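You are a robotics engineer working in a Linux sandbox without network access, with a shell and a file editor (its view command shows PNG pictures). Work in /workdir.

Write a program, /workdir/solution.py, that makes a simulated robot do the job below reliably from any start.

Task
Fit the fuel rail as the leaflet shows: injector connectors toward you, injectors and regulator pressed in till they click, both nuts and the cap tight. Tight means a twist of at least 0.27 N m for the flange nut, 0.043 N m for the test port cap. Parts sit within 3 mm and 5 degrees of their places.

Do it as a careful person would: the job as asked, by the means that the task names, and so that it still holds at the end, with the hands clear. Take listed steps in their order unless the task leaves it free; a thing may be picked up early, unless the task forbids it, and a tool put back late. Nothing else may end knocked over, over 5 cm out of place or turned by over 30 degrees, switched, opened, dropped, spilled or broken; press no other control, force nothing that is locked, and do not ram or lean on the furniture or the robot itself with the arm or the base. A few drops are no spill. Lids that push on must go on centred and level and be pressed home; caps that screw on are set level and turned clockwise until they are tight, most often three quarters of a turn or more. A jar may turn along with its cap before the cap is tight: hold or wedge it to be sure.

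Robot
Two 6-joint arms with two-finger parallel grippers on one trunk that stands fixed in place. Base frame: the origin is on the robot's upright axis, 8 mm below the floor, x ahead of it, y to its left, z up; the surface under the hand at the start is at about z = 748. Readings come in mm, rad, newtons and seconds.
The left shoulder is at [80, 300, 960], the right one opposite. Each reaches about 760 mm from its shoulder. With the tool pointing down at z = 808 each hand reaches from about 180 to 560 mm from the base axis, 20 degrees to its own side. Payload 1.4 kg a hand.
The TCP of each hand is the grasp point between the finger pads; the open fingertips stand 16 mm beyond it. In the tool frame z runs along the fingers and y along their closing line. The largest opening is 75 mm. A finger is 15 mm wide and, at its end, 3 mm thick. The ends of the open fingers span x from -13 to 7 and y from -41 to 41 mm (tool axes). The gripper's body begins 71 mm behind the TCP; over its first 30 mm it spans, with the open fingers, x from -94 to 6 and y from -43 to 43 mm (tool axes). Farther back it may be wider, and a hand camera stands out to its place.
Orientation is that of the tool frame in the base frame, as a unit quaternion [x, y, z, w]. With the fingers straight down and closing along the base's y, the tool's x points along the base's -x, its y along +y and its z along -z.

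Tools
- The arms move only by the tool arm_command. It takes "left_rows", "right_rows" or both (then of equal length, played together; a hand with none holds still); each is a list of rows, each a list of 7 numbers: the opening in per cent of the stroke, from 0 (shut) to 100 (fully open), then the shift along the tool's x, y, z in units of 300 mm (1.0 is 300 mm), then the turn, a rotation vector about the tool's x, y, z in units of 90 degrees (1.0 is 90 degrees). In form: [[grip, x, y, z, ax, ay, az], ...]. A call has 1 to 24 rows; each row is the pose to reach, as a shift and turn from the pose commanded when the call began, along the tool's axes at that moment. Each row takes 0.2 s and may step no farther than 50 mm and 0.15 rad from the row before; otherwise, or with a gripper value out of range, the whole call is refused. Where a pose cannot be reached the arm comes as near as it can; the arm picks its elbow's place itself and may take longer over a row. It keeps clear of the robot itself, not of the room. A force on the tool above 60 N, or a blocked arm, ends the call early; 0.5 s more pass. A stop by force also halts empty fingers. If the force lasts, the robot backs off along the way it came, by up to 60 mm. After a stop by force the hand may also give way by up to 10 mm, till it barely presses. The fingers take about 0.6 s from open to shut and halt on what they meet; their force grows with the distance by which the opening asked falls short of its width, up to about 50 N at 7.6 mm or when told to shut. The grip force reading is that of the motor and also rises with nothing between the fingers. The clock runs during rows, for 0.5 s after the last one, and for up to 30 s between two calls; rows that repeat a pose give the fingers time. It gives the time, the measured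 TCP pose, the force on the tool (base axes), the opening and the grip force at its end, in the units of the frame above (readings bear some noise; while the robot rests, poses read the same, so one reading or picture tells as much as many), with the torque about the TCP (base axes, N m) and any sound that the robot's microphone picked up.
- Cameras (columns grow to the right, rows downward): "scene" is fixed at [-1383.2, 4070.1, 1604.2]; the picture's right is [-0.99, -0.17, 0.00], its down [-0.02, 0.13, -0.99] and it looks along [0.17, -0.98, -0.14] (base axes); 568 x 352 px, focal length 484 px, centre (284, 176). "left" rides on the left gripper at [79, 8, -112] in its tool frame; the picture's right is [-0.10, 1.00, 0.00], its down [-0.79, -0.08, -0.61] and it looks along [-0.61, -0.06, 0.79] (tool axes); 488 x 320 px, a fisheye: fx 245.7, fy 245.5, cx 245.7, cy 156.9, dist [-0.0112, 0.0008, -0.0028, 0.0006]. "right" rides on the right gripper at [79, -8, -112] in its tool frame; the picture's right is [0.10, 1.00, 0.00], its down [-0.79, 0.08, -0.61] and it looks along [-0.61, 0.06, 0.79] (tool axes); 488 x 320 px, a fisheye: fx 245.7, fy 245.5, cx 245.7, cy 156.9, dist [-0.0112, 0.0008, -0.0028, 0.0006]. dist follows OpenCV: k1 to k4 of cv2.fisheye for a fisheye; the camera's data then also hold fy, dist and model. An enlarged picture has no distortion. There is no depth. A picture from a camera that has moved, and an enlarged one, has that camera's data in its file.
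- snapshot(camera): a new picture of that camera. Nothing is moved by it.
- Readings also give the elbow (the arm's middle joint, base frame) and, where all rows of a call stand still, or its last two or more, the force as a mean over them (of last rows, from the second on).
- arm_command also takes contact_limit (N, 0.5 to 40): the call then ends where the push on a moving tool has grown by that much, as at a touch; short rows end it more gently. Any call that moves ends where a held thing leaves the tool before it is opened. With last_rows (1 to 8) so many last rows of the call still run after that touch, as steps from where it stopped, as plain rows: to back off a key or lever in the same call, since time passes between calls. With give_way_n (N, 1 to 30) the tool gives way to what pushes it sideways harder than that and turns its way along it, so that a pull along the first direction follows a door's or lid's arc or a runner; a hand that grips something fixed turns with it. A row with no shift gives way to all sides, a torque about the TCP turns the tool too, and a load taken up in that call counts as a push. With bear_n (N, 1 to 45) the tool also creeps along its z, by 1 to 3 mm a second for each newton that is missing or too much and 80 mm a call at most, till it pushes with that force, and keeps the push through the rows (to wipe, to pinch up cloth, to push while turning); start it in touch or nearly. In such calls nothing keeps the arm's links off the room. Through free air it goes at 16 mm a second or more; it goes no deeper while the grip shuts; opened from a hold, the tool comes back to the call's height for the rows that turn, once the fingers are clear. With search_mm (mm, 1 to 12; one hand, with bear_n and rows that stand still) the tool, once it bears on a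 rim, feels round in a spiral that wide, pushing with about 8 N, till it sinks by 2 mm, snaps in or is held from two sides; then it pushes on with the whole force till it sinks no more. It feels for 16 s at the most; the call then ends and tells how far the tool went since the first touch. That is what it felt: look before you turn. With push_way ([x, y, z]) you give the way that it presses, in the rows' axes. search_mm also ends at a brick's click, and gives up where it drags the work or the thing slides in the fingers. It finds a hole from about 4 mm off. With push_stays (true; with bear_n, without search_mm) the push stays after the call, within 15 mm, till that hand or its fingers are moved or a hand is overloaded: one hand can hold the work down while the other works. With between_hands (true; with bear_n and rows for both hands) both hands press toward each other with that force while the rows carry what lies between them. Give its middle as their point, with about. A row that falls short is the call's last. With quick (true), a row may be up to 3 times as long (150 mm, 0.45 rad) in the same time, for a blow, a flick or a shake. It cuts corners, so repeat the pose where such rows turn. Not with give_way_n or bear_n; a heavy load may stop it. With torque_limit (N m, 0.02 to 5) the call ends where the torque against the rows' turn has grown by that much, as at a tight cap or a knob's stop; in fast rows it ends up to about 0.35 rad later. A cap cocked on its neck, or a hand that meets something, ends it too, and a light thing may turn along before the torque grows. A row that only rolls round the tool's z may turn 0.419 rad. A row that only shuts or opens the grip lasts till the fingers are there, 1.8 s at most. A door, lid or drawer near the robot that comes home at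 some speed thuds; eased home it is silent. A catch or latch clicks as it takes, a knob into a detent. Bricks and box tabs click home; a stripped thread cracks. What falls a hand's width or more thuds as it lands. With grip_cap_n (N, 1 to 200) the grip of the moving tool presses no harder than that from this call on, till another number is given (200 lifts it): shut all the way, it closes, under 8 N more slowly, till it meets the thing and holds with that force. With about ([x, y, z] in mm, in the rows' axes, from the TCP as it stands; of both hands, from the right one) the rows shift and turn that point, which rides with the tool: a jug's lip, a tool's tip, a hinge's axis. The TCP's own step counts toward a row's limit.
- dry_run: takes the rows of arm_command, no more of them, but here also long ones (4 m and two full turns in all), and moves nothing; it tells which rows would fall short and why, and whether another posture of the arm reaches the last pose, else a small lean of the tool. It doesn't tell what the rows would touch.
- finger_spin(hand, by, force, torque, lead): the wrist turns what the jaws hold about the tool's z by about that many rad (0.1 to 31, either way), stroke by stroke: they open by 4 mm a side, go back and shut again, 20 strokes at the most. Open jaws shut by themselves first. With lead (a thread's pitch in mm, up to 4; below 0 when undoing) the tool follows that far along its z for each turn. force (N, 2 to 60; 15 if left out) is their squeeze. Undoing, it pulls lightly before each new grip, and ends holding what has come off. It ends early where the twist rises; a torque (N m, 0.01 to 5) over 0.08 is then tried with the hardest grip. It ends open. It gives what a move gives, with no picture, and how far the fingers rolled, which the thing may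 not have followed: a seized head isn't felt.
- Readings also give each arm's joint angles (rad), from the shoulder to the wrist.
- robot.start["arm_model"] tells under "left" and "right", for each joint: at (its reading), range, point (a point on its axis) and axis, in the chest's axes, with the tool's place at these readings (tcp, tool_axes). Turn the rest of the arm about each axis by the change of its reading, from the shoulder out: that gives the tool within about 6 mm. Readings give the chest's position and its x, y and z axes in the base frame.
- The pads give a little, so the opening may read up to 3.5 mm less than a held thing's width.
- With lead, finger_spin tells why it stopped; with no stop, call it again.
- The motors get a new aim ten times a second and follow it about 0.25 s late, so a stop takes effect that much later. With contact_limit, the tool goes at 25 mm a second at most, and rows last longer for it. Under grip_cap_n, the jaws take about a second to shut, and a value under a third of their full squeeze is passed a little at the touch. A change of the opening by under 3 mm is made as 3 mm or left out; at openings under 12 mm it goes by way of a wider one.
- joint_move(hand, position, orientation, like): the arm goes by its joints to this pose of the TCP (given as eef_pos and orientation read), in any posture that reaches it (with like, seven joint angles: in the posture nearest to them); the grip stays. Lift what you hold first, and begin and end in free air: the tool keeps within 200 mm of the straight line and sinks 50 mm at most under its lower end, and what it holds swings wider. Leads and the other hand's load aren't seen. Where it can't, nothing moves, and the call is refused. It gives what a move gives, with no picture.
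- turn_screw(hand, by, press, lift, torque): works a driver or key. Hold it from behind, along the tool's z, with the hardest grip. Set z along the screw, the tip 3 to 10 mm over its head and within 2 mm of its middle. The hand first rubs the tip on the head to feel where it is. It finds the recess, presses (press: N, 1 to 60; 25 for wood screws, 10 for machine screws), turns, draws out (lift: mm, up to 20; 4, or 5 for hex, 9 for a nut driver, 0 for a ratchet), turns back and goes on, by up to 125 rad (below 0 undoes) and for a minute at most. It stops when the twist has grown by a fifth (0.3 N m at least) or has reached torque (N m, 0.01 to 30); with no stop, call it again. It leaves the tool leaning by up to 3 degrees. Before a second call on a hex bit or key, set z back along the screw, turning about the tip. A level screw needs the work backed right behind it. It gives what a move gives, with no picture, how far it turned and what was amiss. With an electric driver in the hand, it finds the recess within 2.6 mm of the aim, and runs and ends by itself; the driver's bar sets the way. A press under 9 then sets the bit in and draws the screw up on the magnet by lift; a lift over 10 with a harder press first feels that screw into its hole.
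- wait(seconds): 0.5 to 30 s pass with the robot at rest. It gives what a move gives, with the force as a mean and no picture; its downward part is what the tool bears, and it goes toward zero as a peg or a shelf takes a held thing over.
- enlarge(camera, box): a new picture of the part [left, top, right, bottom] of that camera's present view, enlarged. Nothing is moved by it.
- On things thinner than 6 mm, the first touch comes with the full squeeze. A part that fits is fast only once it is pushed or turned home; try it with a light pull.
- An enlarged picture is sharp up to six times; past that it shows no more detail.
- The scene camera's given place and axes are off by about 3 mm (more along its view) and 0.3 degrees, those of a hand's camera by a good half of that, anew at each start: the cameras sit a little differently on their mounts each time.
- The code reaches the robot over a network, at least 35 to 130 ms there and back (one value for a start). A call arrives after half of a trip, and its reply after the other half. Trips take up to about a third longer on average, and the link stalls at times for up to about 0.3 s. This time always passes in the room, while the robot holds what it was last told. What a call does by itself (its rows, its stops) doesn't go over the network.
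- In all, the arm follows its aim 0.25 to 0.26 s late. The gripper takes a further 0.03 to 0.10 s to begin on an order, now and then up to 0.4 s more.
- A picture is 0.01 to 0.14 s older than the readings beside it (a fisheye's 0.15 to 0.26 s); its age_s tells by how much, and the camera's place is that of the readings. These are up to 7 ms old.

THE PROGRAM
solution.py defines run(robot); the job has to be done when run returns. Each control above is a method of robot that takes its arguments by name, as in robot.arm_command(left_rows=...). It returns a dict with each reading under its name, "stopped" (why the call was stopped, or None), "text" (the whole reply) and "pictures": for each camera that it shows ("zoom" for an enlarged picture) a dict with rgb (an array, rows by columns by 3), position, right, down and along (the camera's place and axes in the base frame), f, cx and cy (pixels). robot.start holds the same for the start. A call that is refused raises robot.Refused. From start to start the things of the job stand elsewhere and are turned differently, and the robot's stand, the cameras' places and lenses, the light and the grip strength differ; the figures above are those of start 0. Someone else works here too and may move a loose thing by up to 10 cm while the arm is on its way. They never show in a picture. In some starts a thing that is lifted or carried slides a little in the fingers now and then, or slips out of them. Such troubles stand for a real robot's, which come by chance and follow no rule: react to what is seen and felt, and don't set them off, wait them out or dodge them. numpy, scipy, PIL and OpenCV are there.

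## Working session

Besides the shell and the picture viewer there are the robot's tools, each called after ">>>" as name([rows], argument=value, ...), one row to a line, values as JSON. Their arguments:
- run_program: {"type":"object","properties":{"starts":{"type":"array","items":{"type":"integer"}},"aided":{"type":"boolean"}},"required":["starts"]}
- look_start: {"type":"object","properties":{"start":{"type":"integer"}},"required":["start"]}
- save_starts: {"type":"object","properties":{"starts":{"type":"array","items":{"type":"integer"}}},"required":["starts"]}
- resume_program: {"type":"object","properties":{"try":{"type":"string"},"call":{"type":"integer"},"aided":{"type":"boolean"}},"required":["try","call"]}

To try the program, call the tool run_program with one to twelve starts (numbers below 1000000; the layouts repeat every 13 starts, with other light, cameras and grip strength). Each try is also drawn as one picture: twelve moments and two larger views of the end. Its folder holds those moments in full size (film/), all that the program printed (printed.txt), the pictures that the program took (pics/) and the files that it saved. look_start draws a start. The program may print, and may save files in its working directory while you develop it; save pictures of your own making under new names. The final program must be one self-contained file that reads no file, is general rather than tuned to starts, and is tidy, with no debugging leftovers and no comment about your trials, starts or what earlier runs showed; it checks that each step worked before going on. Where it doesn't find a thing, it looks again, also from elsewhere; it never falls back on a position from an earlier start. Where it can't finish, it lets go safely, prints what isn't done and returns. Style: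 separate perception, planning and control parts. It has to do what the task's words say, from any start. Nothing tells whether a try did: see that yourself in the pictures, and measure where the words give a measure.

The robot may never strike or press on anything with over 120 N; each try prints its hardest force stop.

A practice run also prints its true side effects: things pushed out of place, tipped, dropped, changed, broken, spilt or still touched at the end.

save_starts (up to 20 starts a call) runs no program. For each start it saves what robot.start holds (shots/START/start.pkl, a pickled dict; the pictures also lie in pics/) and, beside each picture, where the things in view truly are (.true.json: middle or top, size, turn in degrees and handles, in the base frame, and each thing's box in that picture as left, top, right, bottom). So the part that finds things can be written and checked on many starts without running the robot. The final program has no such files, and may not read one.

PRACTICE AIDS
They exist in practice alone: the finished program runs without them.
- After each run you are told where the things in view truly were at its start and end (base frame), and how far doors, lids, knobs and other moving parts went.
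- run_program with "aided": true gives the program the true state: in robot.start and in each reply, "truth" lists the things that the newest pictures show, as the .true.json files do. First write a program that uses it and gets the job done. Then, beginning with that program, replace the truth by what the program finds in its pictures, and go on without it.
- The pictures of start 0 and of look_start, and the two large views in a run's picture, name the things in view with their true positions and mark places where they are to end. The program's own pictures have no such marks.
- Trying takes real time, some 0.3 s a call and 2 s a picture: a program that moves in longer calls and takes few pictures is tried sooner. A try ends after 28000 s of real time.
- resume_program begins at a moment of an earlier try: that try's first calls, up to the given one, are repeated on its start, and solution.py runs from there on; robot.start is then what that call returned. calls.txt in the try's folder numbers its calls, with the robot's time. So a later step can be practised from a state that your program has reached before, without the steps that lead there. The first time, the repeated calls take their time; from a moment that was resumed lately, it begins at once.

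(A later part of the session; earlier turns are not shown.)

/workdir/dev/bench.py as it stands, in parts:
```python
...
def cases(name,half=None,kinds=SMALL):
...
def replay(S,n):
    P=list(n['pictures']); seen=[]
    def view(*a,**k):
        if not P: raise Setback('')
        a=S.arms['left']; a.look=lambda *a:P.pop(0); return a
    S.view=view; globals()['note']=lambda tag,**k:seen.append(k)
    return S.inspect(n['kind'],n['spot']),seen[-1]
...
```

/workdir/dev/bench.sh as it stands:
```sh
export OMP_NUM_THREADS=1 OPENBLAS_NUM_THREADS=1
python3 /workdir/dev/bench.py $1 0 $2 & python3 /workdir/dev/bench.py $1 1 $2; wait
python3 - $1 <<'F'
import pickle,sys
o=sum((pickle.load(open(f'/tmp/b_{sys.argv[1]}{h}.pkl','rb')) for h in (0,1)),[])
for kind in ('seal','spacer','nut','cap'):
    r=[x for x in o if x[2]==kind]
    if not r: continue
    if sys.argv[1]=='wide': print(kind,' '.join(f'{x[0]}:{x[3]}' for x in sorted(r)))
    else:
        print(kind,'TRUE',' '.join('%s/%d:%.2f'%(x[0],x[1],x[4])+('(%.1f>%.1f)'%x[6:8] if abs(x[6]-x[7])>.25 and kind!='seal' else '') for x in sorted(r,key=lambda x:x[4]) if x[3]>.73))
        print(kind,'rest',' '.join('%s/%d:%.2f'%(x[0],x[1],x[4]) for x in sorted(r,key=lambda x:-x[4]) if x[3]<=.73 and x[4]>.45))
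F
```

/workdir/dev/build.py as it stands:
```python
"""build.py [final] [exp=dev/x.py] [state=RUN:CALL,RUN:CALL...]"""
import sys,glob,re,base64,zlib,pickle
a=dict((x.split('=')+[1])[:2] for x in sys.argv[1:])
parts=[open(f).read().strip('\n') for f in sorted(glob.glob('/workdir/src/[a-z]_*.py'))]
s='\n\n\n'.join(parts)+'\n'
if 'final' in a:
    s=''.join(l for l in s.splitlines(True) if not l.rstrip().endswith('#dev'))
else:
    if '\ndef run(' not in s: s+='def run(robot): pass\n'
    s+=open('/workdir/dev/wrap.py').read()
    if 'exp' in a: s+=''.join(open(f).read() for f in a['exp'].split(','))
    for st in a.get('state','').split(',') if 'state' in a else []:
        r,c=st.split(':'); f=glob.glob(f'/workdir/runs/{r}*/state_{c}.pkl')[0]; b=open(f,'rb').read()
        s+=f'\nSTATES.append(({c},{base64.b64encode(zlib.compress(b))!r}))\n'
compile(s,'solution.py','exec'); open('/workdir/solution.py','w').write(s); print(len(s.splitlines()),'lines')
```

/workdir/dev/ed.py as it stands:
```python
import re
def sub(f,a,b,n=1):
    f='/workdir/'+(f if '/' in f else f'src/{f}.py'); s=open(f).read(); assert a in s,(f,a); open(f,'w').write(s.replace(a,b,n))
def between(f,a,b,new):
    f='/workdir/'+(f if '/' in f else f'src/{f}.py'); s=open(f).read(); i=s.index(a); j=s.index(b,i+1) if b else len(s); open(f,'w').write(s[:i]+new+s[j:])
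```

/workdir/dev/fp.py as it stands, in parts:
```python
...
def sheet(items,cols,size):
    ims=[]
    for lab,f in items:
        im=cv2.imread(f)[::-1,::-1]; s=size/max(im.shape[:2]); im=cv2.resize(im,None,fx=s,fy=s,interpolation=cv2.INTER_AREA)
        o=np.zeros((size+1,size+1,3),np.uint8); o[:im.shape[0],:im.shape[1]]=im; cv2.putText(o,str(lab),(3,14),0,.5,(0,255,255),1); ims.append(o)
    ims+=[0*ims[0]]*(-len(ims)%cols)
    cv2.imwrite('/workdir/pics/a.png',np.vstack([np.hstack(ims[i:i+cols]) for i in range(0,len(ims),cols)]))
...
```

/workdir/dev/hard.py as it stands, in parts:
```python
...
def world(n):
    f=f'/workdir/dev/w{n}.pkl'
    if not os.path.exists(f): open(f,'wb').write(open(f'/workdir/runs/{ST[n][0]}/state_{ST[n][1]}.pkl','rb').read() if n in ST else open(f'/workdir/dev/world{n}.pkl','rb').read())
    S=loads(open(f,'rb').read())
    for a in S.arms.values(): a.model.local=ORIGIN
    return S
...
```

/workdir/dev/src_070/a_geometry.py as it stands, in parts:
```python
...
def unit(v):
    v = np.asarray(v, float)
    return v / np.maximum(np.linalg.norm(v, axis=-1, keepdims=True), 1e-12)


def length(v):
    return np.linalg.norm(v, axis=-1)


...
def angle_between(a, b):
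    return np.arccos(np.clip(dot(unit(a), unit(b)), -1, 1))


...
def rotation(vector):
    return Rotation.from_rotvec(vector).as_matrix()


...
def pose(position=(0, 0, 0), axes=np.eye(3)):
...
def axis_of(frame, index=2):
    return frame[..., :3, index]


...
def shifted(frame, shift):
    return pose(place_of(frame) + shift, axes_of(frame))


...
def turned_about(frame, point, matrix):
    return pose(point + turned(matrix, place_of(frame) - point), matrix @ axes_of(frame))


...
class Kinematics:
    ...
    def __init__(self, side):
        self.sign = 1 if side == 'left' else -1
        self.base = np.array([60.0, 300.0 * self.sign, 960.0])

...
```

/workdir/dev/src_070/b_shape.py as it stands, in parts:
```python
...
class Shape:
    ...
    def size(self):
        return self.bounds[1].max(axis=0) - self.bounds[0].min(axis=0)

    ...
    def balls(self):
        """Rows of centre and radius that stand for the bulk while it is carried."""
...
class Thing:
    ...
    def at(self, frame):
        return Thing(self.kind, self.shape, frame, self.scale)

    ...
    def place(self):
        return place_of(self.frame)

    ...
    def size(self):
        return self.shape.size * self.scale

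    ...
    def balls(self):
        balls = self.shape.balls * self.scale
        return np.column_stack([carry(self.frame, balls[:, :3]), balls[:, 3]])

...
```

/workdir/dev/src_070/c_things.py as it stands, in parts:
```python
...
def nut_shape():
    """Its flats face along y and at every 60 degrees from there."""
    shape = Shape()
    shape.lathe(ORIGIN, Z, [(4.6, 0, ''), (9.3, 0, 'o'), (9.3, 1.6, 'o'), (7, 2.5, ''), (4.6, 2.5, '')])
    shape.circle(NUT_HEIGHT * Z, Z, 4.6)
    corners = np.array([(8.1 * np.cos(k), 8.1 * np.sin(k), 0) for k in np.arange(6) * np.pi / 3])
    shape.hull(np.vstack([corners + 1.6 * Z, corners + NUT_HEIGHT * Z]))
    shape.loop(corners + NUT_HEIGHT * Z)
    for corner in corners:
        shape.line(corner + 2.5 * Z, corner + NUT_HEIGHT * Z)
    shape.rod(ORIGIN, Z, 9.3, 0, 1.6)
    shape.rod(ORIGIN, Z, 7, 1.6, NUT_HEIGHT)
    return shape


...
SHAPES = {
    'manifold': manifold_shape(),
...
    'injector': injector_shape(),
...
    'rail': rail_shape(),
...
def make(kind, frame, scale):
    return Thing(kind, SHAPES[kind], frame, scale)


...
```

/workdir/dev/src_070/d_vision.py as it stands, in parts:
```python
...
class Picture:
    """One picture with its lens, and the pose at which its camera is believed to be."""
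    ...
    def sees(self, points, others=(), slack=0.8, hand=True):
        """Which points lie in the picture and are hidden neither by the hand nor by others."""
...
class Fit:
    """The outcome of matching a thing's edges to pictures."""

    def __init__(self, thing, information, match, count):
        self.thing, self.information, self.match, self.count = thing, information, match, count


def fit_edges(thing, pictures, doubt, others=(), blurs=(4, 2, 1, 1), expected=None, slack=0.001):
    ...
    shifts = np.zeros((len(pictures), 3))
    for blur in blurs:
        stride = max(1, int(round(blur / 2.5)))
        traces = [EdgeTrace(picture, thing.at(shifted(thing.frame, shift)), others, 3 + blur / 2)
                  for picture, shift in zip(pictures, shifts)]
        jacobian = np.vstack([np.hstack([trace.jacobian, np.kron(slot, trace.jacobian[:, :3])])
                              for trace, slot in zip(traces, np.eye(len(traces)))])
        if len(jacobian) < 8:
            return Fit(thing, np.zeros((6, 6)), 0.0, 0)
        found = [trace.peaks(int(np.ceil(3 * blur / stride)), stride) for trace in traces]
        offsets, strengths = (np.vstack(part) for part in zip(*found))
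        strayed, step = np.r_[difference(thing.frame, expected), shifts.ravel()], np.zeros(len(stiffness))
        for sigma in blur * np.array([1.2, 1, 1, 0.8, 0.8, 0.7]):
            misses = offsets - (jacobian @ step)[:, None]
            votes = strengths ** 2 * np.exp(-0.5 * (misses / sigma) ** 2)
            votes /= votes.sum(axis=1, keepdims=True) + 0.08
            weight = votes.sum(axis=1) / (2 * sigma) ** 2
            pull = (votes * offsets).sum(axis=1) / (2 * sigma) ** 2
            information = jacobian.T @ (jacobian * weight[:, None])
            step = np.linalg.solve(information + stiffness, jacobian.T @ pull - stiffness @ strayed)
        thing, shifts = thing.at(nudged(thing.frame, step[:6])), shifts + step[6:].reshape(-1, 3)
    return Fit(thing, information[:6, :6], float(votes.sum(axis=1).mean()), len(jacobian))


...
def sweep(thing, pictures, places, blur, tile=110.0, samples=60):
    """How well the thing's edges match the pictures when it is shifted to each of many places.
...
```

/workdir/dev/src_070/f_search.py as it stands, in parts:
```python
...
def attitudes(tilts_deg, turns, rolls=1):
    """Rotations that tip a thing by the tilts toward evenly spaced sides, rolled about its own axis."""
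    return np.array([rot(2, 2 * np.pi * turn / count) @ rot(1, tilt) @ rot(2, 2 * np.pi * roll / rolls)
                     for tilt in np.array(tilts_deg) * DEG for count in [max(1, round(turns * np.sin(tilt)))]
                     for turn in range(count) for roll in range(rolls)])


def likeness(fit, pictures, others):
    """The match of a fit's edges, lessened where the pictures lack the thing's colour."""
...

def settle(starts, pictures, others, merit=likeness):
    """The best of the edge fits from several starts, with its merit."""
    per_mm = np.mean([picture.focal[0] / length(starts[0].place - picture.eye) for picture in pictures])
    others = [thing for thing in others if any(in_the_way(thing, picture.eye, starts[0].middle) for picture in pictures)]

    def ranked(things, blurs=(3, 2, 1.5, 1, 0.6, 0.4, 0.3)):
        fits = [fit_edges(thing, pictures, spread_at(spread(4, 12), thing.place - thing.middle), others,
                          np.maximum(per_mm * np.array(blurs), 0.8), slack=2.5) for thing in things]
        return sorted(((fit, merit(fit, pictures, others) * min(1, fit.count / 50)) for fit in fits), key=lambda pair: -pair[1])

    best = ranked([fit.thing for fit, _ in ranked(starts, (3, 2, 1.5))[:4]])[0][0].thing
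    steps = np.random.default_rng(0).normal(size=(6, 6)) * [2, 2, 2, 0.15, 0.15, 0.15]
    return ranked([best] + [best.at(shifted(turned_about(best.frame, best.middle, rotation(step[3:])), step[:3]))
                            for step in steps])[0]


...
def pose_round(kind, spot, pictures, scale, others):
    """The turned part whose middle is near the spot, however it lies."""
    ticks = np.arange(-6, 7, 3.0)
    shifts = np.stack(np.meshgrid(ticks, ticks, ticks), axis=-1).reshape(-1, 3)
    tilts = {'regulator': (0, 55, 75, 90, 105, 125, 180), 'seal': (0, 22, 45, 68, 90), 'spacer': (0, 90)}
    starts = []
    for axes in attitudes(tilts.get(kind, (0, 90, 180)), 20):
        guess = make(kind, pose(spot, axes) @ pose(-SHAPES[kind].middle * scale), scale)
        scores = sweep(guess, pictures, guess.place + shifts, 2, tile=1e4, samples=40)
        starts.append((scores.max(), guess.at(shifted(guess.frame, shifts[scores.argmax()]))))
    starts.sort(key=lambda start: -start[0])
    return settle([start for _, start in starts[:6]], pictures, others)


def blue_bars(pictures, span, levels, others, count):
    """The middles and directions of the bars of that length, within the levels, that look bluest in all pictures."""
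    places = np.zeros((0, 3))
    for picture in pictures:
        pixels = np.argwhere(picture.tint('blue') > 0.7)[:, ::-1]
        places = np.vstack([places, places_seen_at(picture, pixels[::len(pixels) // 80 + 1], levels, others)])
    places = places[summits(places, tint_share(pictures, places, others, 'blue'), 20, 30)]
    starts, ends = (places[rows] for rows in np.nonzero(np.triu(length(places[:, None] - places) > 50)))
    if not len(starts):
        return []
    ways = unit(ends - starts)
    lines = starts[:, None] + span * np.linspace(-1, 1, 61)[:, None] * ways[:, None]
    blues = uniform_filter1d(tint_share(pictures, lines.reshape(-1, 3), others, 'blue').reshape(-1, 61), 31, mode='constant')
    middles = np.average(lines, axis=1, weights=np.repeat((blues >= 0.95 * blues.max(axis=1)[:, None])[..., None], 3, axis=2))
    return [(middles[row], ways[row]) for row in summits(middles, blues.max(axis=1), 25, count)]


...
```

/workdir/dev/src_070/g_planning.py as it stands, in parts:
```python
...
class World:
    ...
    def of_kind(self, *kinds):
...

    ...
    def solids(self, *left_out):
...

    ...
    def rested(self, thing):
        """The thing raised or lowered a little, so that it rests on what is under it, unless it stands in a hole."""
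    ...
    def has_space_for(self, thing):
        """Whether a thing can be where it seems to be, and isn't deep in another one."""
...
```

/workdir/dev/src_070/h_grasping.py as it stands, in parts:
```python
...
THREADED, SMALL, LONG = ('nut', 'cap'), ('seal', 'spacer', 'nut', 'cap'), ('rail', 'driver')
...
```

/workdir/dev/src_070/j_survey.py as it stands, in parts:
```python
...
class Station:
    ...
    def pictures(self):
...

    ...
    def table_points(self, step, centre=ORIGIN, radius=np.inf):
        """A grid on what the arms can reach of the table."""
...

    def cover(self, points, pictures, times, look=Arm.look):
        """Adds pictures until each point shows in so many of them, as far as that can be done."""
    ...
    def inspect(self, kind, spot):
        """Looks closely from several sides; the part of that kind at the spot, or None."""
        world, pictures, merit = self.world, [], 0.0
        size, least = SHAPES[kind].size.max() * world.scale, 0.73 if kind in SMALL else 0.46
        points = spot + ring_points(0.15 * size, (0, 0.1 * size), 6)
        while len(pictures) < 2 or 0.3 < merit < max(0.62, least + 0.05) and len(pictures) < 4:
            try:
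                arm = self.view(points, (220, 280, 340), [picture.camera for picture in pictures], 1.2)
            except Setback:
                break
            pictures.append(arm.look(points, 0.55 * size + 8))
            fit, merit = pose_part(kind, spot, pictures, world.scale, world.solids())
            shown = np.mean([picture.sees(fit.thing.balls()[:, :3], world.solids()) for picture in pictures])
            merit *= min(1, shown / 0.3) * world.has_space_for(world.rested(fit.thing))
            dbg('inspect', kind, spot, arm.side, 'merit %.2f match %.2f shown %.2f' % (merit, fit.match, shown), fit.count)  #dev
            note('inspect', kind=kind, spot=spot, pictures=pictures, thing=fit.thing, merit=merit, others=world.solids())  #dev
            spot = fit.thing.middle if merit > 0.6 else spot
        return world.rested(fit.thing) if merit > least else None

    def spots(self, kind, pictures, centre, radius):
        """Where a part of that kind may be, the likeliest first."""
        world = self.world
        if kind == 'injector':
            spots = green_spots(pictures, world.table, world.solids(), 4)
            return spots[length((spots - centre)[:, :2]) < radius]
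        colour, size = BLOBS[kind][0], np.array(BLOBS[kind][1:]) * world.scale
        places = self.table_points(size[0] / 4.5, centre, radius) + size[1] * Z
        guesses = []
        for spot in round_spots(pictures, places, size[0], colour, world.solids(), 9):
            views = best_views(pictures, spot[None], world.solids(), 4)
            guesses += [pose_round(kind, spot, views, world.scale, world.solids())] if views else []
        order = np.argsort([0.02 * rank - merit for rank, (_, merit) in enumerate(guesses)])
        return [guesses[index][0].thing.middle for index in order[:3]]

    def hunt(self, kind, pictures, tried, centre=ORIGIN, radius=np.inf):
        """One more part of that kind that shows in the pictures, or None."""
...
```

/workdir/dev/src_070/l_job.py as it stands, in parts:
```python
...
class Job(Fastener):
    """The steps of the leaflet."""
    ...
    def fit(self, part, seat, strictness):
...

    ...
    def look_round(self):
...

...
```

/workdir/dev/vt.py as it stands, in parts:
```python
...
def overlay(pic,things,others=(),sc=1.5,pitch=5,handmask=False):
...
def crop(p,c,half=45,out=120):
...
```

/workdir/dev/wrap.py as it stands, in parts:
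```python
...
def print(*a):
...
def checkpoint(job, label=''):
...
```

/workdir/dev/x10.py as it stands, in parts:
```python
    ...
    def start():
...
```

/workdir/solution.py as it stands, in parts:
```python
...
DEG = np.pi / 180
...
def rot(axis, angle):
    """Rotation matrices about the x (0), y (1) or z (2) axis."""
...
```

```bash
cd /workdir && python3 - <<'E'
exec(open('/workdir/dev/ed.py').read())
sub('c_things',"[(4.6, 0, ''), (9.3, 0, 'o')","[(4.6, 0, 'o'), (9.3, 0, 'o')")
sub('f_search','''def settle(starts, pictures, others, merit=likeness):
    """The best of the edge fits from several starts, with its merit."""''','''def settle(starts, pictures, others, merit=likeness, greed=0.0):
    """The best of the edge fits from several starts, with its merit; greed favours those that show many edges."""''')
sub('f_search','''        return sorted(((fit, merit(fit, pictures, others) * min(1, fit.count / 50)) for fit in fits), key=lambda pair: -pair[1])
''','''        pairs = [(fit, merit(fit, pictures, others) * min(1, fit.count / 50)) for fit in fits]
        return sorted(pairs, key=lambda pair: -pair[1] * pair[0].count ** greed)
''')
between('f_search','''    starts = []
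    for axes in attitudes(tilts.get''','''

def blue_bars''','''    starts, spins = [], np.array((20, 40) if kind == 'nut' else ()) * DEG
    for axes in [*attitudes(tilts.get(kind, (0, 90, 180)), 20), *rot(2, spins)]:
        guess = make(kind, pose(spot, axes) @ pose(-SHAPES[kind].middle * scale), scale)
        scores = sweep(guess, pictures, guess.place + shifts, 2, tile=1e4, samples=40)
        upright = kind in SMALL and axes[2, 2] > 0.99
        starts.append((scores.max() + upright, guess.at(shifted(guess.frame, shifts[scores.argmax()]))))
    starts = [start for _, start in sorted(starts, key=lambda start: -start[0])[:6 + len(spins)]]
    if kind not in SMALL:
        return settle(starts, pictures, others)
    higher = [thing for thing in others if 'block' not in thing.kind or thing.place[2] + thing.size[2] > spot[2]]
    return settle(starts, pictures, higher, greed=0.35)
''')
sub('j_survey','''            shown = np.mean([picture.sees(fit.thing.balls()[:, :3], world.solids()) for picture in pictures])
            merit *= min(1, shown / 0.3) * world.has_space_for(world.rested(fit.thing))
''','''            part = world.rested(fit.thing)
            shown = np.mean([picture.sees(part.balls()[:, :3], world.solids()) for picture in pictures])
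            merit *= min(1, shown / 0.3) * world.has_space_for(part)
''')
sub('j_survey','''        return world.rested(fit.thing) if merit > least else None''','''        return part if merit > least else None''')
E
grep -n "def parts_block_shape" -A14 src/c_things.py; grep -n "'parts block'\|'seal block'" src/c_things.py; grep -n "def size" -B1 -A4 src/*.py; grep -n "def block_shape" -A16 src/c_things.py
```

```text
251:    'seal block': block_shape(BLOCK_HALF, SEAL_BLOCK_TOP, INJECTOR_HOLES),
252:    'parts block': block_shape(BLOCK_HALF, PARTS_BLOCK_TOP, [REGULATOR_HOLE]),
src/b_shape.py-143-    @cached_property
src/b_shape.py:144:    def size(self):
src/b_shape.py-145-        return self.bounds[1].max(axis=0) - self.bounds[0].min(axis=0)
src/b_shape.py-146-
src/b_shape.py-147-    @cached_property
src/b_shape.py-148-    def balls(self):
--
src/b_shape.py-199-    @property
src/b_shape.py:200:    def size(self):
src/b_shape.py-201-        return self.shape.size * self.scale
src/b_shape.py-202-
src/b_shape.py-203-    def point(self, local):
src/b_shape.py-204-        return carry(self.frame, np.asarray(local, float) * self.scale)
196:def block_shape(half, top, holes, bore=6.7):
197-    shape = Shape()
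198-    low, high = (-half[0], -half[1], 0), (*half, top)
199-    shape.block(low, high)
200-    for z in (0, top):
201-        shape.loop(rectangle(low, high, z))
202-    for corner in rectangle(low, high, 0):
203-        shape.line(corner, corner + top * Z)
204-    for hole in holes:
205-        shape.circle(np.array(hole), Z, bore)
206-    return shape
207-
208-
209-def driver_shape():
210-    """The nut driver; the flats of its handle face as those of a nut."""
211-    shape = Shape()
212-    shape.lathe(ORIGIN, Z, [(0, 0, ''), (DRIVER_NOSE, 0.4, 'o|'), (DRIVER_NOSE, 24, 'o|'), (4.4, 31.3, '|'), (4.4, 59.2, ''),
```

```bash
cd /workdir && diff -r src dev/src_070 | head -70; time bash dev/bench.sh close && time bash dev/bench.sh wide
```

```text
diff -r src/c_things.py dev/src_070/c_things.py
97c97
<     shape.lathe(ORIGIN, Z, [(4.6, 0, 'o'), (9.3, 0, 'o'), (9.3, 1.6, 'o'), (7, 2.5, ''), (4.6, 2.5, '')])
---
>     shape.lathe(ORIGIN, Z, [(4.6, 0, ''), (9.3, 0, 'o'), (9.3, 1.6, 'o'), (7, 2.5, ''), (4.6, 2.5, '')])
diff -r src/f_search.py dev/src_070/f_search.py
179,180c179,180
< def settle(starts, pictures, others, merit=likeness, greed=0.0):
<     """The best of the edge fits from several starts, with its merit; greed favours those that show many edges."""
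---
> def settle(starts, pictures, others, merit=likeness):
>     """The best of the edge fits from several starts, with its merit."""
187,188c187
<         pairs = [(fit, merit(fit, pictures, others) * min(1, fit.count / 50)) for fit in fits]
<         return sorted(pairs, key=lambda pair: -pair[1] * pair[0].count ** greed)
---
>         return sorted(((fit, merit(fit, pictures, others) * min(1, fit.count / 50)) for fit in fits), key=lambda pair: -pair[1])
254,255c253,254
<     starts, spins = [], np.array((20, 40) if kind == 'nut' else ()) * DEG
<     for axes in [*attitudes(tilts.get(kind, (0, 90, 180)), 20), *rot(2, spins)]:
---
>     starts = []
>     for axes in attitudes(tilts.get(kind, (0, 90, 180)), 20):
258,264c257,259
<         upright = kind in SMALL and axes[2, 2] > 0.99
<         starts.append((scores.max() + upright, guess.at(shifted(guess.frame, shifts[scores.argmax()]))))
<     starts = [start for _, start in sorted(starts, key=lambda start: -start[0])[:6 + len(spins)]]
<     if kind not in SMALL:
<         return settle(starts, pictures, others)
<     higher = [thing for thing in others if 'block' not in thing.kind or thing.place[2] + thing.size[2] > spot[2]]
<     return settle(starts, pictures, higher, greed=0.35)
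---
>         starts.append((scores.max(), guess.at(shifted(guess.frame, shifts[scores.argmax()]))))
>     starts.sort(key=lambda start: -start[0])
>     return settle([start for _, start in starts[:6]], pictures, others)
diff -r src/j_survey.py dev/src_070/j_survey.py
173,175c173,174
<             part = world.rested(fit.thing)
<             shown = np.mean([picture.sees(part.balls()[:, :3], world.solids()) for picture in pictures])
<             merit *= min(1, shown / 0.3) * world.has_space_for(part)
---
>             shown = np.mean([picture.sees(fit.thing.balls()[:, :3], world.solids()) for picture in pictures])
>             merit *= min(1, shown / 0.3) * world.has_space_for(world.rested(fit.thing))
179c178
<         return part if merit > least else None
---
>         return world.rested(fit.thing) if merit > least else None
seal TRUE 72/633:0.48 135/605:0.50 47/303:0.54 139/170:0.78 65/721:0.82 79/518:0.82 139/207:0.84 129/198:0.84 133/178:0.85 74/270:0.85 99/250:0.85 118/457:0.86 135/673:0.86 96/363:0.87 119/229:0.88 150/312:0.88
seal rest 47/335:0.88 79/143:0.83 141/352:0.75 118/446:0.70 135/664:0.68 118/442:0.58 72/722:0.57 69/400:0.55 133/169:0.55 72/1011:0.54 79/135:0.53 72/835:0.53 65/711:0.52 118/430:0.52 141/574:0.51 69/426:0.51 141/412:0.50 79/159:0.50 79/322:0.50 74/243:0.48 69/695:0.48 129/188:0.47 69/533:0.46 141/395:0.46 79/190:0.45
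nut TRUE 155/8:0.68 133/804:0.80 142/1147:0.83 41/793:0.84(-0.8>0.7) 149/871:0.85 155/4:0.85(1.0>-1.0) 155/0:0.86(1.0>-1.0) 97/791:0.86 118/942:0.87 139/969:0.87 91/977:0.87 83/1043:0.89
nut rest 142/868:0.65 142/1021:0.63 142/876:0.62 149/851:0.58 142/978:0.57 142/1000:0.55 142/939:0.54 142/1028:0.54 142/895:0.50 142/905:0.50 142/945:0.49 142/1006:0.45
cap TRUE 114/998:0.84
cap rest 92/1851:0.67 92/1657:0.66 92/2369:0.62 92/1053:0.61 92/1334:0.61 92/1554:0.60 92/1166:0.59 92/1049:0.58 92/1091:0.56 92/1130:0.56 92/1253:0.53 92/1325:0.52 92/1158:0.52 92/1177:0.50 92/1247:0.47
seal 118:00 119:0 129:0 133:00 135:00 150:00 65:- 74:00 79:0 96:00 99:0
nut 118:0 139:00 142:00 149:00 155:00 155:00 155:00 41:0 83:00 91:00 97:0
cap 114:00
real	3m59.654s
user	7m30.113s
sys	0m1.365s

real	1m42.013s
user	2m59.237s
sys	0m0.326s
```

```bash
cd /workdir && cat > /tmp/t5.py <<'E'
exec(open('/workdir/dev/bench.py').read())
want=sys.argv[1:]; ims=[]; labs=[]
for S,n in cases('close'):
    key=f"{n['run'][9:]}/{n['call']}"
    if key in want:
        t,k=replay(S,n)
        for p in n['pictures'][:2]:
            for th,m in ((n['thing'],n['merit']),(k['thing'],k['merit'])):
                q=Picture.__new__(Picture); q.__dict__=dict(p.__dict__); q.rgb=overlay(p,[th],sc=1,pitch=9); ims.append(crop(q,k['thing'].middle,24,190)); labs.append(key+' %.2f'%m)
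sheet(ims,8,1,labs,flip=True)
E
python3 /tmp/t5.py 155/0 135/605 41/793 118/446 135/664 135/653 72/633 47/303 141/352 142/868 92/1851 133/804
```

```text
(no output)
```

View /workdir/pics/a.png

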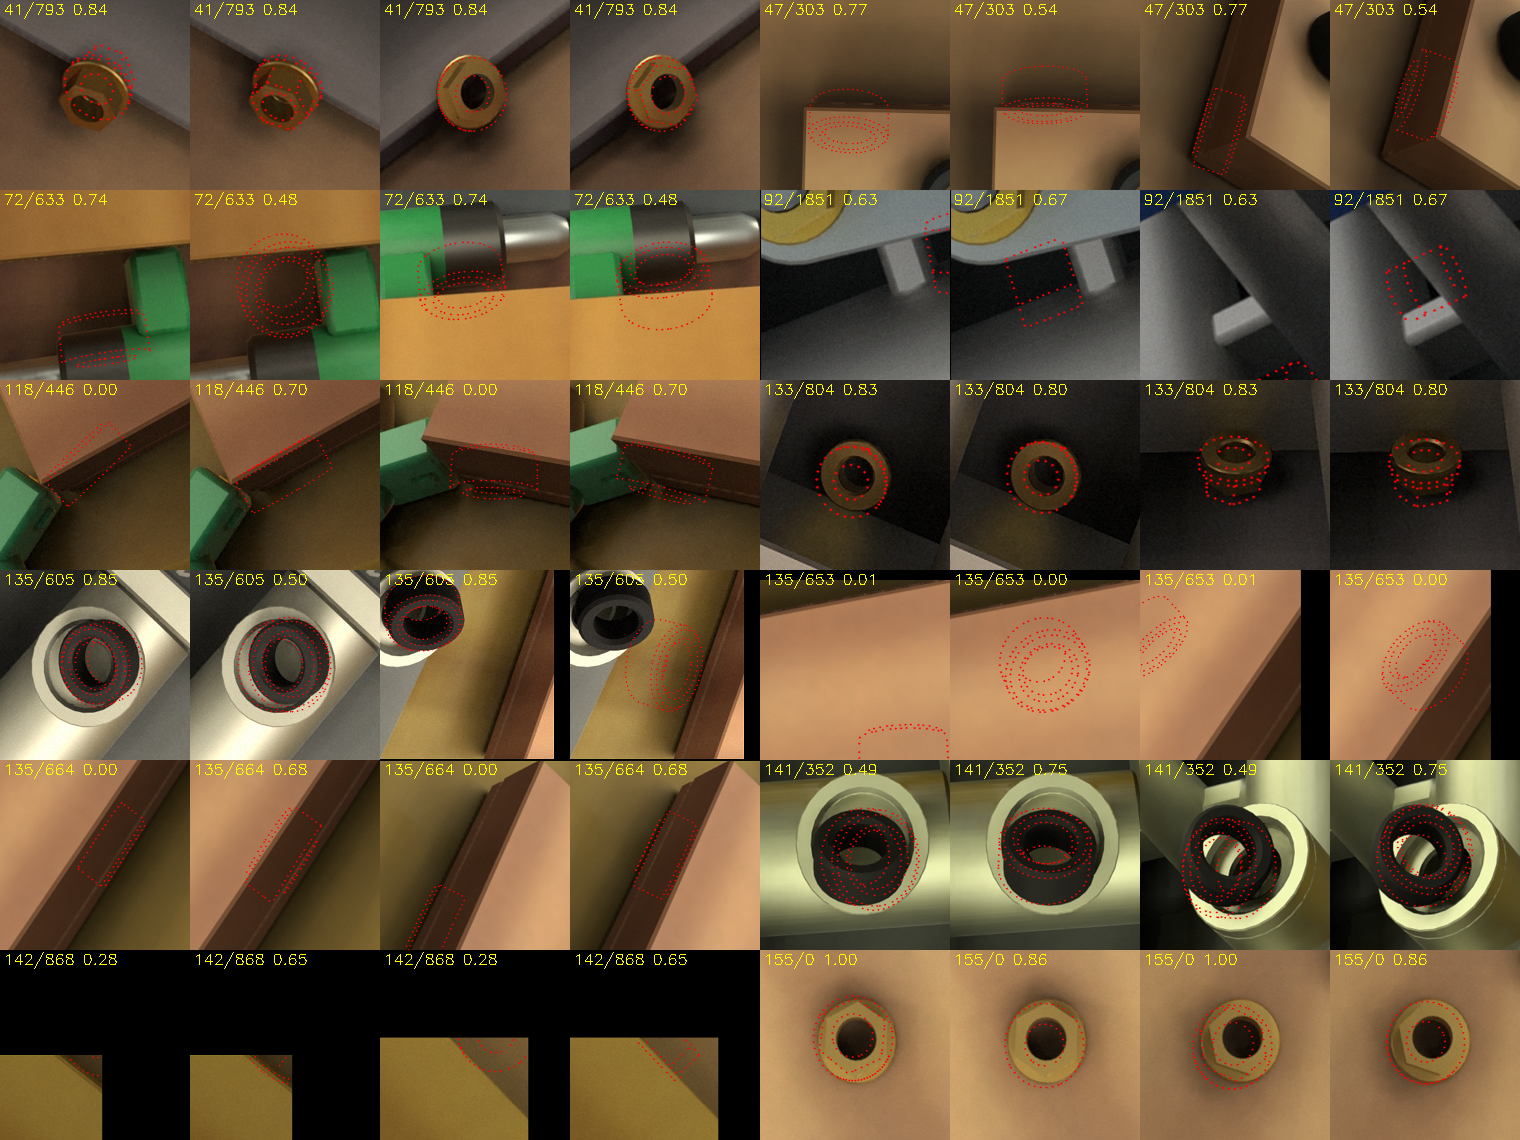

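>>> save_starts(starts=[155])

```text
shots/155: start.pkl, pics/000_scene.true.json, pics/000_right.true.json, pics/000_left.true.json
```

```bash
cd /workdir && cat > /tmp/t6.py <<'E'
exec(open('/workdir/dev/bench.py').read())
for S,n in cases('close'):
    key=f"{n['run'][9:]}/{n['call']}"; w=S.world
    if n['kind']=='nut' and n['merit']>.73:
        t=n['thing']
        for m in sorted({2,len(n['pictures'])}):
            r=[]
            for flip in (0,1):
                st=[t.at(turned_about(t.frame,t.middle,rotation(axis_of(t.frame,0)*np.pi*flip))@pose(axes=rot(2,y*DEG))) for y in (0,20,40)]
                fit,merit=settle(st,n['pictures'][:m],[o for o in w.solids() if 'block' not in o.kind],greed=.35)
                r.append('z%.1f m%.2f n%d h%.1f'%(axis_of(fit.thing.frame)[2],merit,fit.count,(fit.thing.place-w.rested(fit.thing).place)[2]))
            print(key,m,r,[int(angle_between(p.eye-t.middle,Z)/DEG) for p in n['pictures'][:m]])
    if key=='135/605':
        print(n['spot'],n['thing'].middle,len(n['pictures']))
        f,m=pose_round('seal',n['spot'],n['pictures'],w.scale,w.solids()); print(m,f.count,f.thing.middle)
        f,m=pose_round('seal',n['thing'].middle,n['pictures'],w.scale,w.solids()); print(m,f.count,f.thing.middle)
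E
python3 /tmp/t6.py; grep -n "def plan_view" -A36 src/g_planning.py
```

```text
41/793 2 ['z-0.7 m0.74 n265 h-9.0', 'z0.7 m0.84 n390 h-5.0'] [4, 39]
83/1043 2 ['z1.0 m0.88 n347 h-2.3', 'z-1.0 m0.71 n237 h-9.0'] [16, 28]
91/977 2 ['z1.0 m0.87 n461 h0.0', 'z-0.9 m0.66 n379 h-8.9'] [16, 39]
97/791 2 ['z1.0 m0.86 n437 h-4.9', 'z-1.0 m0.76 n357 h-8.9'] [3, 39]
118/942 2 ['z1.0 m0.86 n446 h-4.3', 'z-1.0 m0.72 n368 h-8.8'] [16, 28]
133/804 2 ['z-1.0 m0.82 n236 h-5.2', 'z0.9 m0.64 n330 h-2.9'] [16, 51]
[556.56  87.47 796.46] [556.69  88.16 798.38] 2
0.8514082826205794 793 [556.    87.29 799.93]
0.8504464220185114 794 [556.75  87.68 799.73]
139/969 2 ['z1.0 m0.87 n436 h-0.9', 'z-1.0 m0.71 n354 h-6.8'] [3, 39]
142/1147 2 ['z1.0 m0.83 n444 h-2.6', 'z-1.0 m0.71 n353 h-9.0'] [4, 40]
149/871 2 ['z1.0 m0.86 n435 h-3.0', 'z-1.0 m0.77 n348 h-8.7'] [4, 40]
155/0 2 ['z0.9 m0.68 n445 h-1.7', 'z-1.0 m0.86 n302 h-9.0'] [3, 4]
155/0 4 ['z1.0 m0.82 n874 h-1.8', 'z-1.0 m0.82 n618 h-9.0'] [3, 4, 3, 15]
155/4 2 ['z1.0 m0.82 n431 h-6.5', 'z-1.0 m0.87 n301 h-9.0'] [3, 4]
155/4 4 ['z1.0 m0.82 n874 h-5.6', 'z-1.0 m0.83 n618 h-9.0'] [3, 4, 3, 15]
155/8 2 ['z1.0 m0.83 n431 h-8.5', 'z-1.0 m0.87 n308 h-9.0'] [3, 4]
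155/8 4 ['z1.0 m0.82 n871 h-7.8', 'z-1.0 m0.83 n620 h-9.0'] [3, 4, 3, 15]
218:def plan_view(router, start, points, distances, earlier=(), steepness=0.0, loaded=False):
219-    """Joint readings from which the camera sees most of the points, unlike the earlier camera poses.
220-
221-    A loaded hand looks past its load.  Returns the readings with their merit, or None.
222-    """
223-    model, target = router.model, points.mean(axis=0)
224-    cameras = camera_poses(target, distances, *(((0.28,), (-0.45, 0.45)) if loaded else ((0.2, 0.36), (0.0,))))
225-    q, margin = model.solve(cameras @ inverse(model.mount))
226-    rows = np.flatnonzero((margin > 2 * JOINT_MARGIN) & (np.abs(q[:, 0]) < 1.3))
227-    if not len(rows):
228-        return None
229-    cameras, q = cameras[rows], q[rows]
230-    eyes, members = np.unique(np.round(place_of(cameras)), axis=0, return_inverse=True)
231-    seen = np.ones((len(eyes), len(points)), bool)
232-    for eye, row in zip(eyes, seen):
233-        for thing in router.things:
234-            if length(np.cross(thing.middle - eye, unit(target - eye))) < length(thing.size) / 2 + 60:
235-                row &= thing.first_hit(eye, unit(points - eye)) > length(points - eye) - 1
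236-    local = (points - place_of(cameras)[:, None]) @ axes_of(cameras)
237-    sideways, upward = np.arctan2(local[..., 0], local[..., 2]), -np.arctan2(local[..., 1], local[..., 2])
238-    framed = (np.abs(sideways) < 0.85) & (upward < 0.6) & ((upward > 0.05) | (np.abs(sideways) < 0.2) & (upward > -0.2))
239-    shown = (seen[members.ravel()] & framed).mean(axis=1)
240-    sight = unit(target - place_of(cameras))
241-    merit = 2 * shown - travel_length(start, q) / 2500 - length(target - place_of(cameras)) / 900
242-    merit = merit - steepness * sight[:, 2]
243-    if len(earlier):
244-        earlier = np.array(earlier)
245-        parallax = angle_between(sight[:, None], target - place_of(earlier)).min(axis=1)
246-        twist = angle_between(axis_of(cameras, 0)[:, None], axis_of(earlier, 0)).min(axis=1)
247-        merit = merit + 1.5 * np.minimum(parallax, 0.7) + 0.3 * np.minimum(twist, 0.7)
248-    order = np.argsort(-merit)
249-    order = order[shown[order] > 0.25]
250-    for chunk in np.array_split(order, len(order) // 60 + 1):
251-        free = chunk[router.gaps(q[chunk]) > 18] if len(chunk) else chunk
252-        if len(free):
253-            return q[free[0]], merit[free[0]]
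254-    return None
```

```bash
cd /workdir && python3 - <<'E'
exec(open('/workdir/dev/ed.py').read())
between('f_search','''def settle(starts''','''    per_mm''','''def evidence(found):
    """The merit of a fit, weighted by how many edges it accounts for."""
    fit, merit = found
    return merit * fit.count ** (0.35 if fit.thing.kind in SMALL else 0)


def settle(starts, pictures, others, merit=likeness):
    """The best of the edge fits from several starts, with its merit."""
''')
sub('f_search','''        pairs = [(fit, merit(fit, pictures, others) * min(1, fit.count / 50)) for fit in fits]
        return sorted(pairs, key=lambda pair: -pair[1] * pair[0].count ** greed)
''','''        return sorted(((fit, merit(fit, pictures, others) * min(1, fit.count / 50)) for fit in fits),
                      key=weighted_merit, reverse=True)
''')
sub('f_search','def evidence(found):','def weighted_merit(found):')
between('f_search','''    starts, spins = [], np.array((20, 40)''','''

def blue_bars''','''    starts, spins = [], np.array((20, 40) if kind == 'nut' else ()) * DEG
    for axes in [*attitudes(tilts.get(kind, (0, 90, 180)), 20), *rot(2, spins)]:
        guess = make(kind, pose(spot, axes) @ pose(-SHAPES[kind].middle * scale), scale)
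        scores = sweep(guess, pictures, guess.place + shifts, 2, tile=1e4, samples=40)
        starts.append((scores.max(), guess.at(shifted(guess.frame, shifts[scores.argmax()]))))
    starts = [start for _, start in sorted(starts, key=lambda start: -start[0])]
    if kind not in SMALL:
        return settle(starts[:6], pictures, others)
    higher = [thing for thing in others if 'block' not in thing.kind or thing.place[2] + thing.size[2] > spot[2]]
    upright = [start for start in starts if axis_of(start.frame)[2] > 0.99]
    tipped = [start for start in starts if start not in upright]
    return max((settle(group[:6], pictures, higher) for group in (upright, tipped)), key=weighted_merit)
''')
sub('j_survey','''        world, pictures, merit = self.world, [], 0.0
''','''        world, pictures, merit, unsure = self.world, [], 0.0, True
''')
sub('j_survey','''        while len(pictures) < 2 or 0.3 < merit < max(0.62, least + 0.05) and len(pictures) < 4:''','''        while len(pictures) < (4 if unsure else 2):''')
sub('j_survey','''            spot = fit.thing.middle if merit > 0.6 else spot
''','''            overturned = kind in THREADED and axis_of(part.frame)[2] < -0.7
            unsure = merit > 0.3 and (overturned or merit < max(0.62, least + 0.05))
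            if merit > 0.6:
                step, sight = fit.thing.middle - spot, unit(spot - pictures[0].eye)
                spot = spot + step - sight * (step @ sight) * (kind in SMALL and len(pictures) == 1)
''')
sub('j_survey','''        return [guesses[index][0].thing.middle for index in order[:3]]''','''        return [world.rested(guesses[index][0].thing).middle for index in order[:3]]''')
E
grep -n "class Thing" -A8 src/b_shape.py; grep -n "'cap':\|'spacer':\|'seal':" src/c_things.py | tail -3; sed -n 160,200p src/j_survey.py; time bash dev/bench.sh close
```

```text
182:class Thing:
183-    """A shape at a pose, with the job's common size factor."""
184-
185-    def __init__(self, kind, shape, frame, scale=1.0):
186-        self.kind, self.shape, self.frame, self.scale = kind, shape, frame, scale
187-
188-    def at(self, frame):
189-        return Thing(self.kind, self.shape, frame, self.scale)
190-
244:    'seal': ring_shape(11.78, SEAL_HEIGHT, 6.96, 1.08),
246:    'spacer': ring_shape(9.6, SPACER_HEIGHT, 4.77, 0.55),
249:    'cap': cap_shape(),

    def inspect(self, kind, spot):
        """Looks closely from several sides; the part of that kind at the spot, or None."""
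        world, pictures, merit, unsure = self.world, [], 0.0, True
        size, least = SHAPES[kind].size.max() * world.scale, 0.73 if kind in SMALL else 0.46
        points = spot + ring_points(0.15 * size, (0, 0.1 * size), 6)
        while len(pictures) < (4 if unsure else 2):
            try:
                arm = self.view(points, (220, 280, 340), [picture.camera for picture in pictures], 1.2)
            except Setback:
                break
            pictures.append(arm.look(points, 0.55 * size + 8))
            fit, merit = pose_part(kind, spot, pictures, world.scale, world.solids())
            part = world.rested(fit.thing)
            shown = np.mean([picture.sees(part.balls()[:, :3], world.solids()) for picture in pictures])
            merit *= min(1, shown / 0.3) * world.has_space_for(part)
            dbg('inspect', kind, spot, arm.side, 'merit %.2f match %.2f shown %.2f' % (merit, fit.match, shown), fit.count)  #dev
            note('inspect', kind=kind, spot=spot, pictures=pictures, thing=fit.thing, merit=merit, others=world.solids())  #dev
            overturned = kind in THREADED and axis_of(part.frame)[2] < -0.7
            unsure = merit > 0.3 and (overturned or merit < max(0.62, least + 0.05))
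            if merit > 0.6:
                step, sight = fit.thing.middle - spot, unit(spot - pictures[0].eye)
                spot = spot + step - sight * (step @ sight) * (kind in SMALL and len(pictures) == 1)
        return part if merit > least else None

    def spots(self, kind, pictures, centre, radius):
        """Where a part of that kind may be, the likeliest first."""
        world = self.world
        if kind == 'injector':
            spots = green_spots(pictures, world.table, world.solids(), 4)
            return spots[length((spots - centre)[:, :2]) < radius]
        colour, size = BLOBS[kind][0], np.array(BLOBS[kind][1:]) * world.scale
        places = self.table_points(size[0] / 4.5, centre, radius) + size[1] * Z
        guesses = []
        for spot in round_spots(pictures, places, size[0], colour, world.solids(), 9):
            views = best_views(pictures, spot[None], world.solids(), 4)
            guesses += [pose_round(kind, spot, views, world.scale, world.solids())] if views else []
        order = np.argsort([0.02 * rank - merit for rank, (_, merit) in enumerate(guesses)])
        return [world.rested(guesses[index][0].thing).middle for index in order[:3]]

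    def hunt(self, kind, pictures, tried, centre=ORIGIN, radius=np.inf):
seal TRUE 47/303:0.00 72/633:0.48 139/170:0.79 65/721:0.82 79/518:0.82 139/207:0.84 129/198:0.84 133/178:0.85 74/270:0.85 135/605:0.85 99/250:0.86 118/457:0.86 135/673:0.87 96/363:0.87 119/229:0.87 150/312:0.88
seal rest 47/335:0.88 141/352:0.83 79/143:0.83 135/664:0.78 118/446:0.69 74/243:0.68 118/420:0.68 79/322:0.66 150/299:0.65 96/352:0.65 118/424:0.63 118/442:0.61 72/360:0.61 72/722:0.60 72/627:0.58 69/695:0.58 72/1011:0.57 129/193:0.57 133/169:0.56 141/574:0.56 72/994:0.55 69/400:0.55 118/411:0.54 65/711:0.53 141/412:0.52 72/835:0.52 69/426:0.52 72/1090:0.51 79/190:0.49 79/159:0.48 79/153:0.48 141/395:0.46 69/533:0.46
nut TRUE 133/804:0.80 155/4:0.82 155/0:0.82 155/8:0.82 142/1147:0.83 41/793:0.84(-0.8>0.7) 149/871:0.85 97/791:0.86 139/969:0.87 91/977:0.87 118/942:0.87 83/1043:0.89
nut rest 142/945:0.68 149/828:0.63 142/876:0.62 142/895:0.57 149/851:0.57 142/1021:0.57 142/978:0.57 142/939:0.56 149/841:0.54 142/1028:0.52 142/1006:0.49 142/868:0.48 142/905:0.47 142/1000:0.47 139/940:0.46
cap TRUE 114/998:0.84
cap rest 92/2369:0.65 92/1334:0.64 92/1554:0.62 92/1049:0.62 92/1053:0.61 92/1657:0.59 92/1130:0.56 92/1247:0.55 92/1166:0.55 92/1158:0.51 92/1091:0.49 92/1177:0.48
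real	5m46.877s
user	11m15.490s
sys	0m1.610s
```

```bash
cd /workdir && python3 - <<'E'
exec(open('/workdir/dev/ed.py').read())
sub('d_vision','''    def __init__(self, thing, information, match, count):
        self.thing, self.information, self.match, self.count = thing, information, match, count
''','''    def __init__(self, thing, information, traces=(), votes=()):
        self.thing, self.information, self.traces, self.votes = thing, information, traces, votes
        self.match, self.count = float(np.mean(votes)) if traces else 0.0, len(votes)

    @property
    def weakest_match(self):
        """The match of the edges that run the way in which each picture bears them out least."""
        ways = rot(2, np.arange(0, 180, 15) * DEG)[:, :2, 0]
        found, sought = 0.0, 1e-9
        for trace, votes in zip(self.traces, np.split(self.votes, np.cumsum([len(trace.rows) for trace in self.traces]))):
            weights = (trace.normals @ ways.T) ** 4
            found += len(votes) * np.min((votes @ weights + self.match) / (weights.sum(axis=0) + 1))
            sought += len(votes)
        return found / sought
''')
sub('d_vision',"return Fit(thing, np.zeros((6, 6)), 0.0, 0)","return Fit(thing, np.zeros((6, 6)))")
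sub('d_vision',"return Fit(thing, information[:6, :6], float(votes.sum(axis=1).mean()), len(jacobian))","return Fit(thing, information[:6, :6], traces, votes.sum(axis=1))")
E
grep -n "Fit(" src/*.py; cat > /tmp/t7.py <<'E'
exec(open('/workdir/dev/bench.py').read())
o={(x[0],x[1]):x for x in sum((pickle.load(open(f'/tmp/b_close{h}.pkl','rb')) for h in (0,1)),[])}
R=[]
for S,n in cases('close'):
    x=o[n['run'][9:],n['call']]; w=S.world
    if x[4]<.6: continue
    t=make(n['kind'],x[8],w.scale); P=n['pictures'][:2 if x[4]>.78 and x[0]!='155' else 4]
    fit,m=settle([t],P,[b for b in w.solids() if 'block' not in b.kind or b.place[2]+b.size[2]>n['spot'][2]])
    R.append((n['kind'],x[4],'%s/%d:%.2f,%.2f'%(x[0],x[1],fit.match,fit.weakest_match/max(fit.match,.01))))
for k in SMALL: print(k,' '.join(r[2] for r in sorted(R,reverse=True) if r[0]==k))
E
python3 /tmp/t7.py
```

```text
src/d_vision.py:221:            return Fit(thing, np.zeros((6, 6)))
src/d_vision.py:234:    return Fit(thing, information[:6, :6], traces, votes.sum(axis=1))
seal 47/335:0.88,0.99 150/312:0.88,0.99 119/229:0.87,0.99 96/363:0.87,0.98 135/673:0.86,0.98 118/457:0.86,0.96 99/250:0.85,0.97 135/605:0.85,0.96 74/270:0.85,0.97 133/178:0.85,0.98 129/198:0.84,0.98 139/207:0.84,0.97 141/352:0.67,0.90 79/143:0.83,0.97 79/518:0.82,0.97 65/721:0.82,0.96 139/170:0.79,0.96 135/664:0.73,0.21 118/446:0.66,0.91 74/243:0.38,0.75 118/420:0.68,0.69 79/322:0.67,0.32 150/299:0.83,0.61 96/352:0.00,0.00 118/424:0.62,0.85 118/442:0.62,0.94 72/360:0.82,0.48 72/722:0.61,0.56
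spacer 
nut 83/1043:0.89,0.99 118/942:0.87,0.99 91/977:0.86,0.97 139/969:0.87,0.99 97/791:0.86,0.99 149/871:0.85,0.98 41/793:0.84,0.95 142/1147:0.83,0.98 155/8:0.82,0.99 155/0:0.82,0.99 155/4:0.82,0.99 133/804:0.81,0.96 142/945:0.66,0.97 149/828:0.65,0.88 142/876:0.61,0.66
cap 114/998:0.84,0.94 92/2369:0.66,0.91 92/1334:0.64,0.94 92/1554:0.62,0.93 92/1049:0.63,0.85 92/1053:0.62,0.89
```

```bash
cd /workdir && python3 - <<'E'
exec(open('/workdir/dev/ed.py').read())
sub('f_search','''def weighted_merit(found):''','''def all_round_likeness(fit, pictures, others):
    """The likeness, lessened where only edges of one direction match, as along a straight border."""
    return likeness(fit, pictures, others) * min(1, fit.weakest_match / (0.88 * fit.match + 1e-9))


def weighted_merit(found):''')
sub('f_search','''    return max((settle(group[:6], pictures, higher) for group in (upright, tipped)), key=weighted_merit)''','''    return max((settle(group[:6], pictures, higher, all_round_likeness) for group in (upright, tipped)), key=weighted_merit)''')
E
cat > dev/x15.py <<'E'

def experiment(robot, S):
    S = Job(robot); S.look_round(); checkpoint(S, 'surveyed'); w = S.world
    rng = np.random.default_rng(CALLS[0]); out = []
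    for kind in ('nut', 'cap', 'spacer', 'seal', 'nut'):
        parts = w.of_kind(kind); part = parts[0] if kind == 'nut' else parts[rng.integers(len(parts))]
        w.things.remove(part); c = CALLS[0]; near = part.middle + rot(2, rng.uniform(0, 7)) @ [rng.uniform(55, 100), 0, 0]
        pictures, tried, found = [], [], None
        for times in (2, 4):
            S.cover(S.table_points(25, near, 140) + 16 * Z, pictures, times)
            if found := S.hunt(kind, pictures, tried, near, 140): break
        out.append(f'{kind} {len(tried)} ' + ('%.0f/%.0f z%.2f' % (length((found.middle - part.middle)[:2]), (found.middle - part.middle)[2], axis_of(found.frame)[2]) if found else 'LOST'))
        w.things.append(part)
    print(' | '.join(out))
E
(time bash dev/bench.sh wide; time bash dev/bench.sh close) 2>&1 | grep -v "^user\|^sys\|^$"
```

```text
seal 118:00 119:0 129:0 133:00 135:00 150:00 65:- 74:00 79:0 96:00 99:0
nut 118:0 139:00 142:00 149:00 155:00 155:00 155:00 41:0 83:00 91:00 97:0
cap 114:00
real	2m8.794s
seal TRUE 47/303:0.00 72/633:0.48 139/170:0.79 65/721:0.82 79/518:0.82 139/207:0.84 129/198:0.84 133/178:0.85 74/270:0.85 135/605:0.85 99/250:0.86 118/457:0.86 135/673:0.87 96/363:0.87 119/229:0.87 150/312:0.88
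seal rest 47/335:0.88 141/352:0.83 79/143:0.83 96/352:0.65 118/424:0.63 118/442:0.61 141/369:0.60 141/564:0.58 118/420:0.57 72/1011:0.57 72/627:0.56 65/711:0.53 72/722:0.52 141/574:0.51 79/159:0.49 129/193:0.48 141/483:0.47 141/395:0.46
nut TRUE 133/804:0.80 155/4:0.82 155/0:0.82 155/8:0.82 142/1147:0.83 41/793:0.84(-0.8>0.7) 149/871:0.85 97/791:0.86 139/969:0.87 91/977:0.87 118/942:0.87 83/1043:0.89
nut rest 142/939:0.53 142/1000:0.48 149/841:0.48 142/967:0.46
cap TRUE 114/998:0.84
cap rest 92/2369:0.65 92/1334:0.64 92/1049:0.62 92/1053:0.61 92/1554:0.60 92/1657:0.59 92/1253:0.58 92/1247:0.58 92/1130:0.56 92/1166:0.55 92/1325:0.54 92/1158:0.53 92/1091:0.49 92/1177:0.48
real	6m1.664s
```

```bash
cd /workdir && python3 dev/build.py exp=dev/x15.py
```

```text
4002 lines
```

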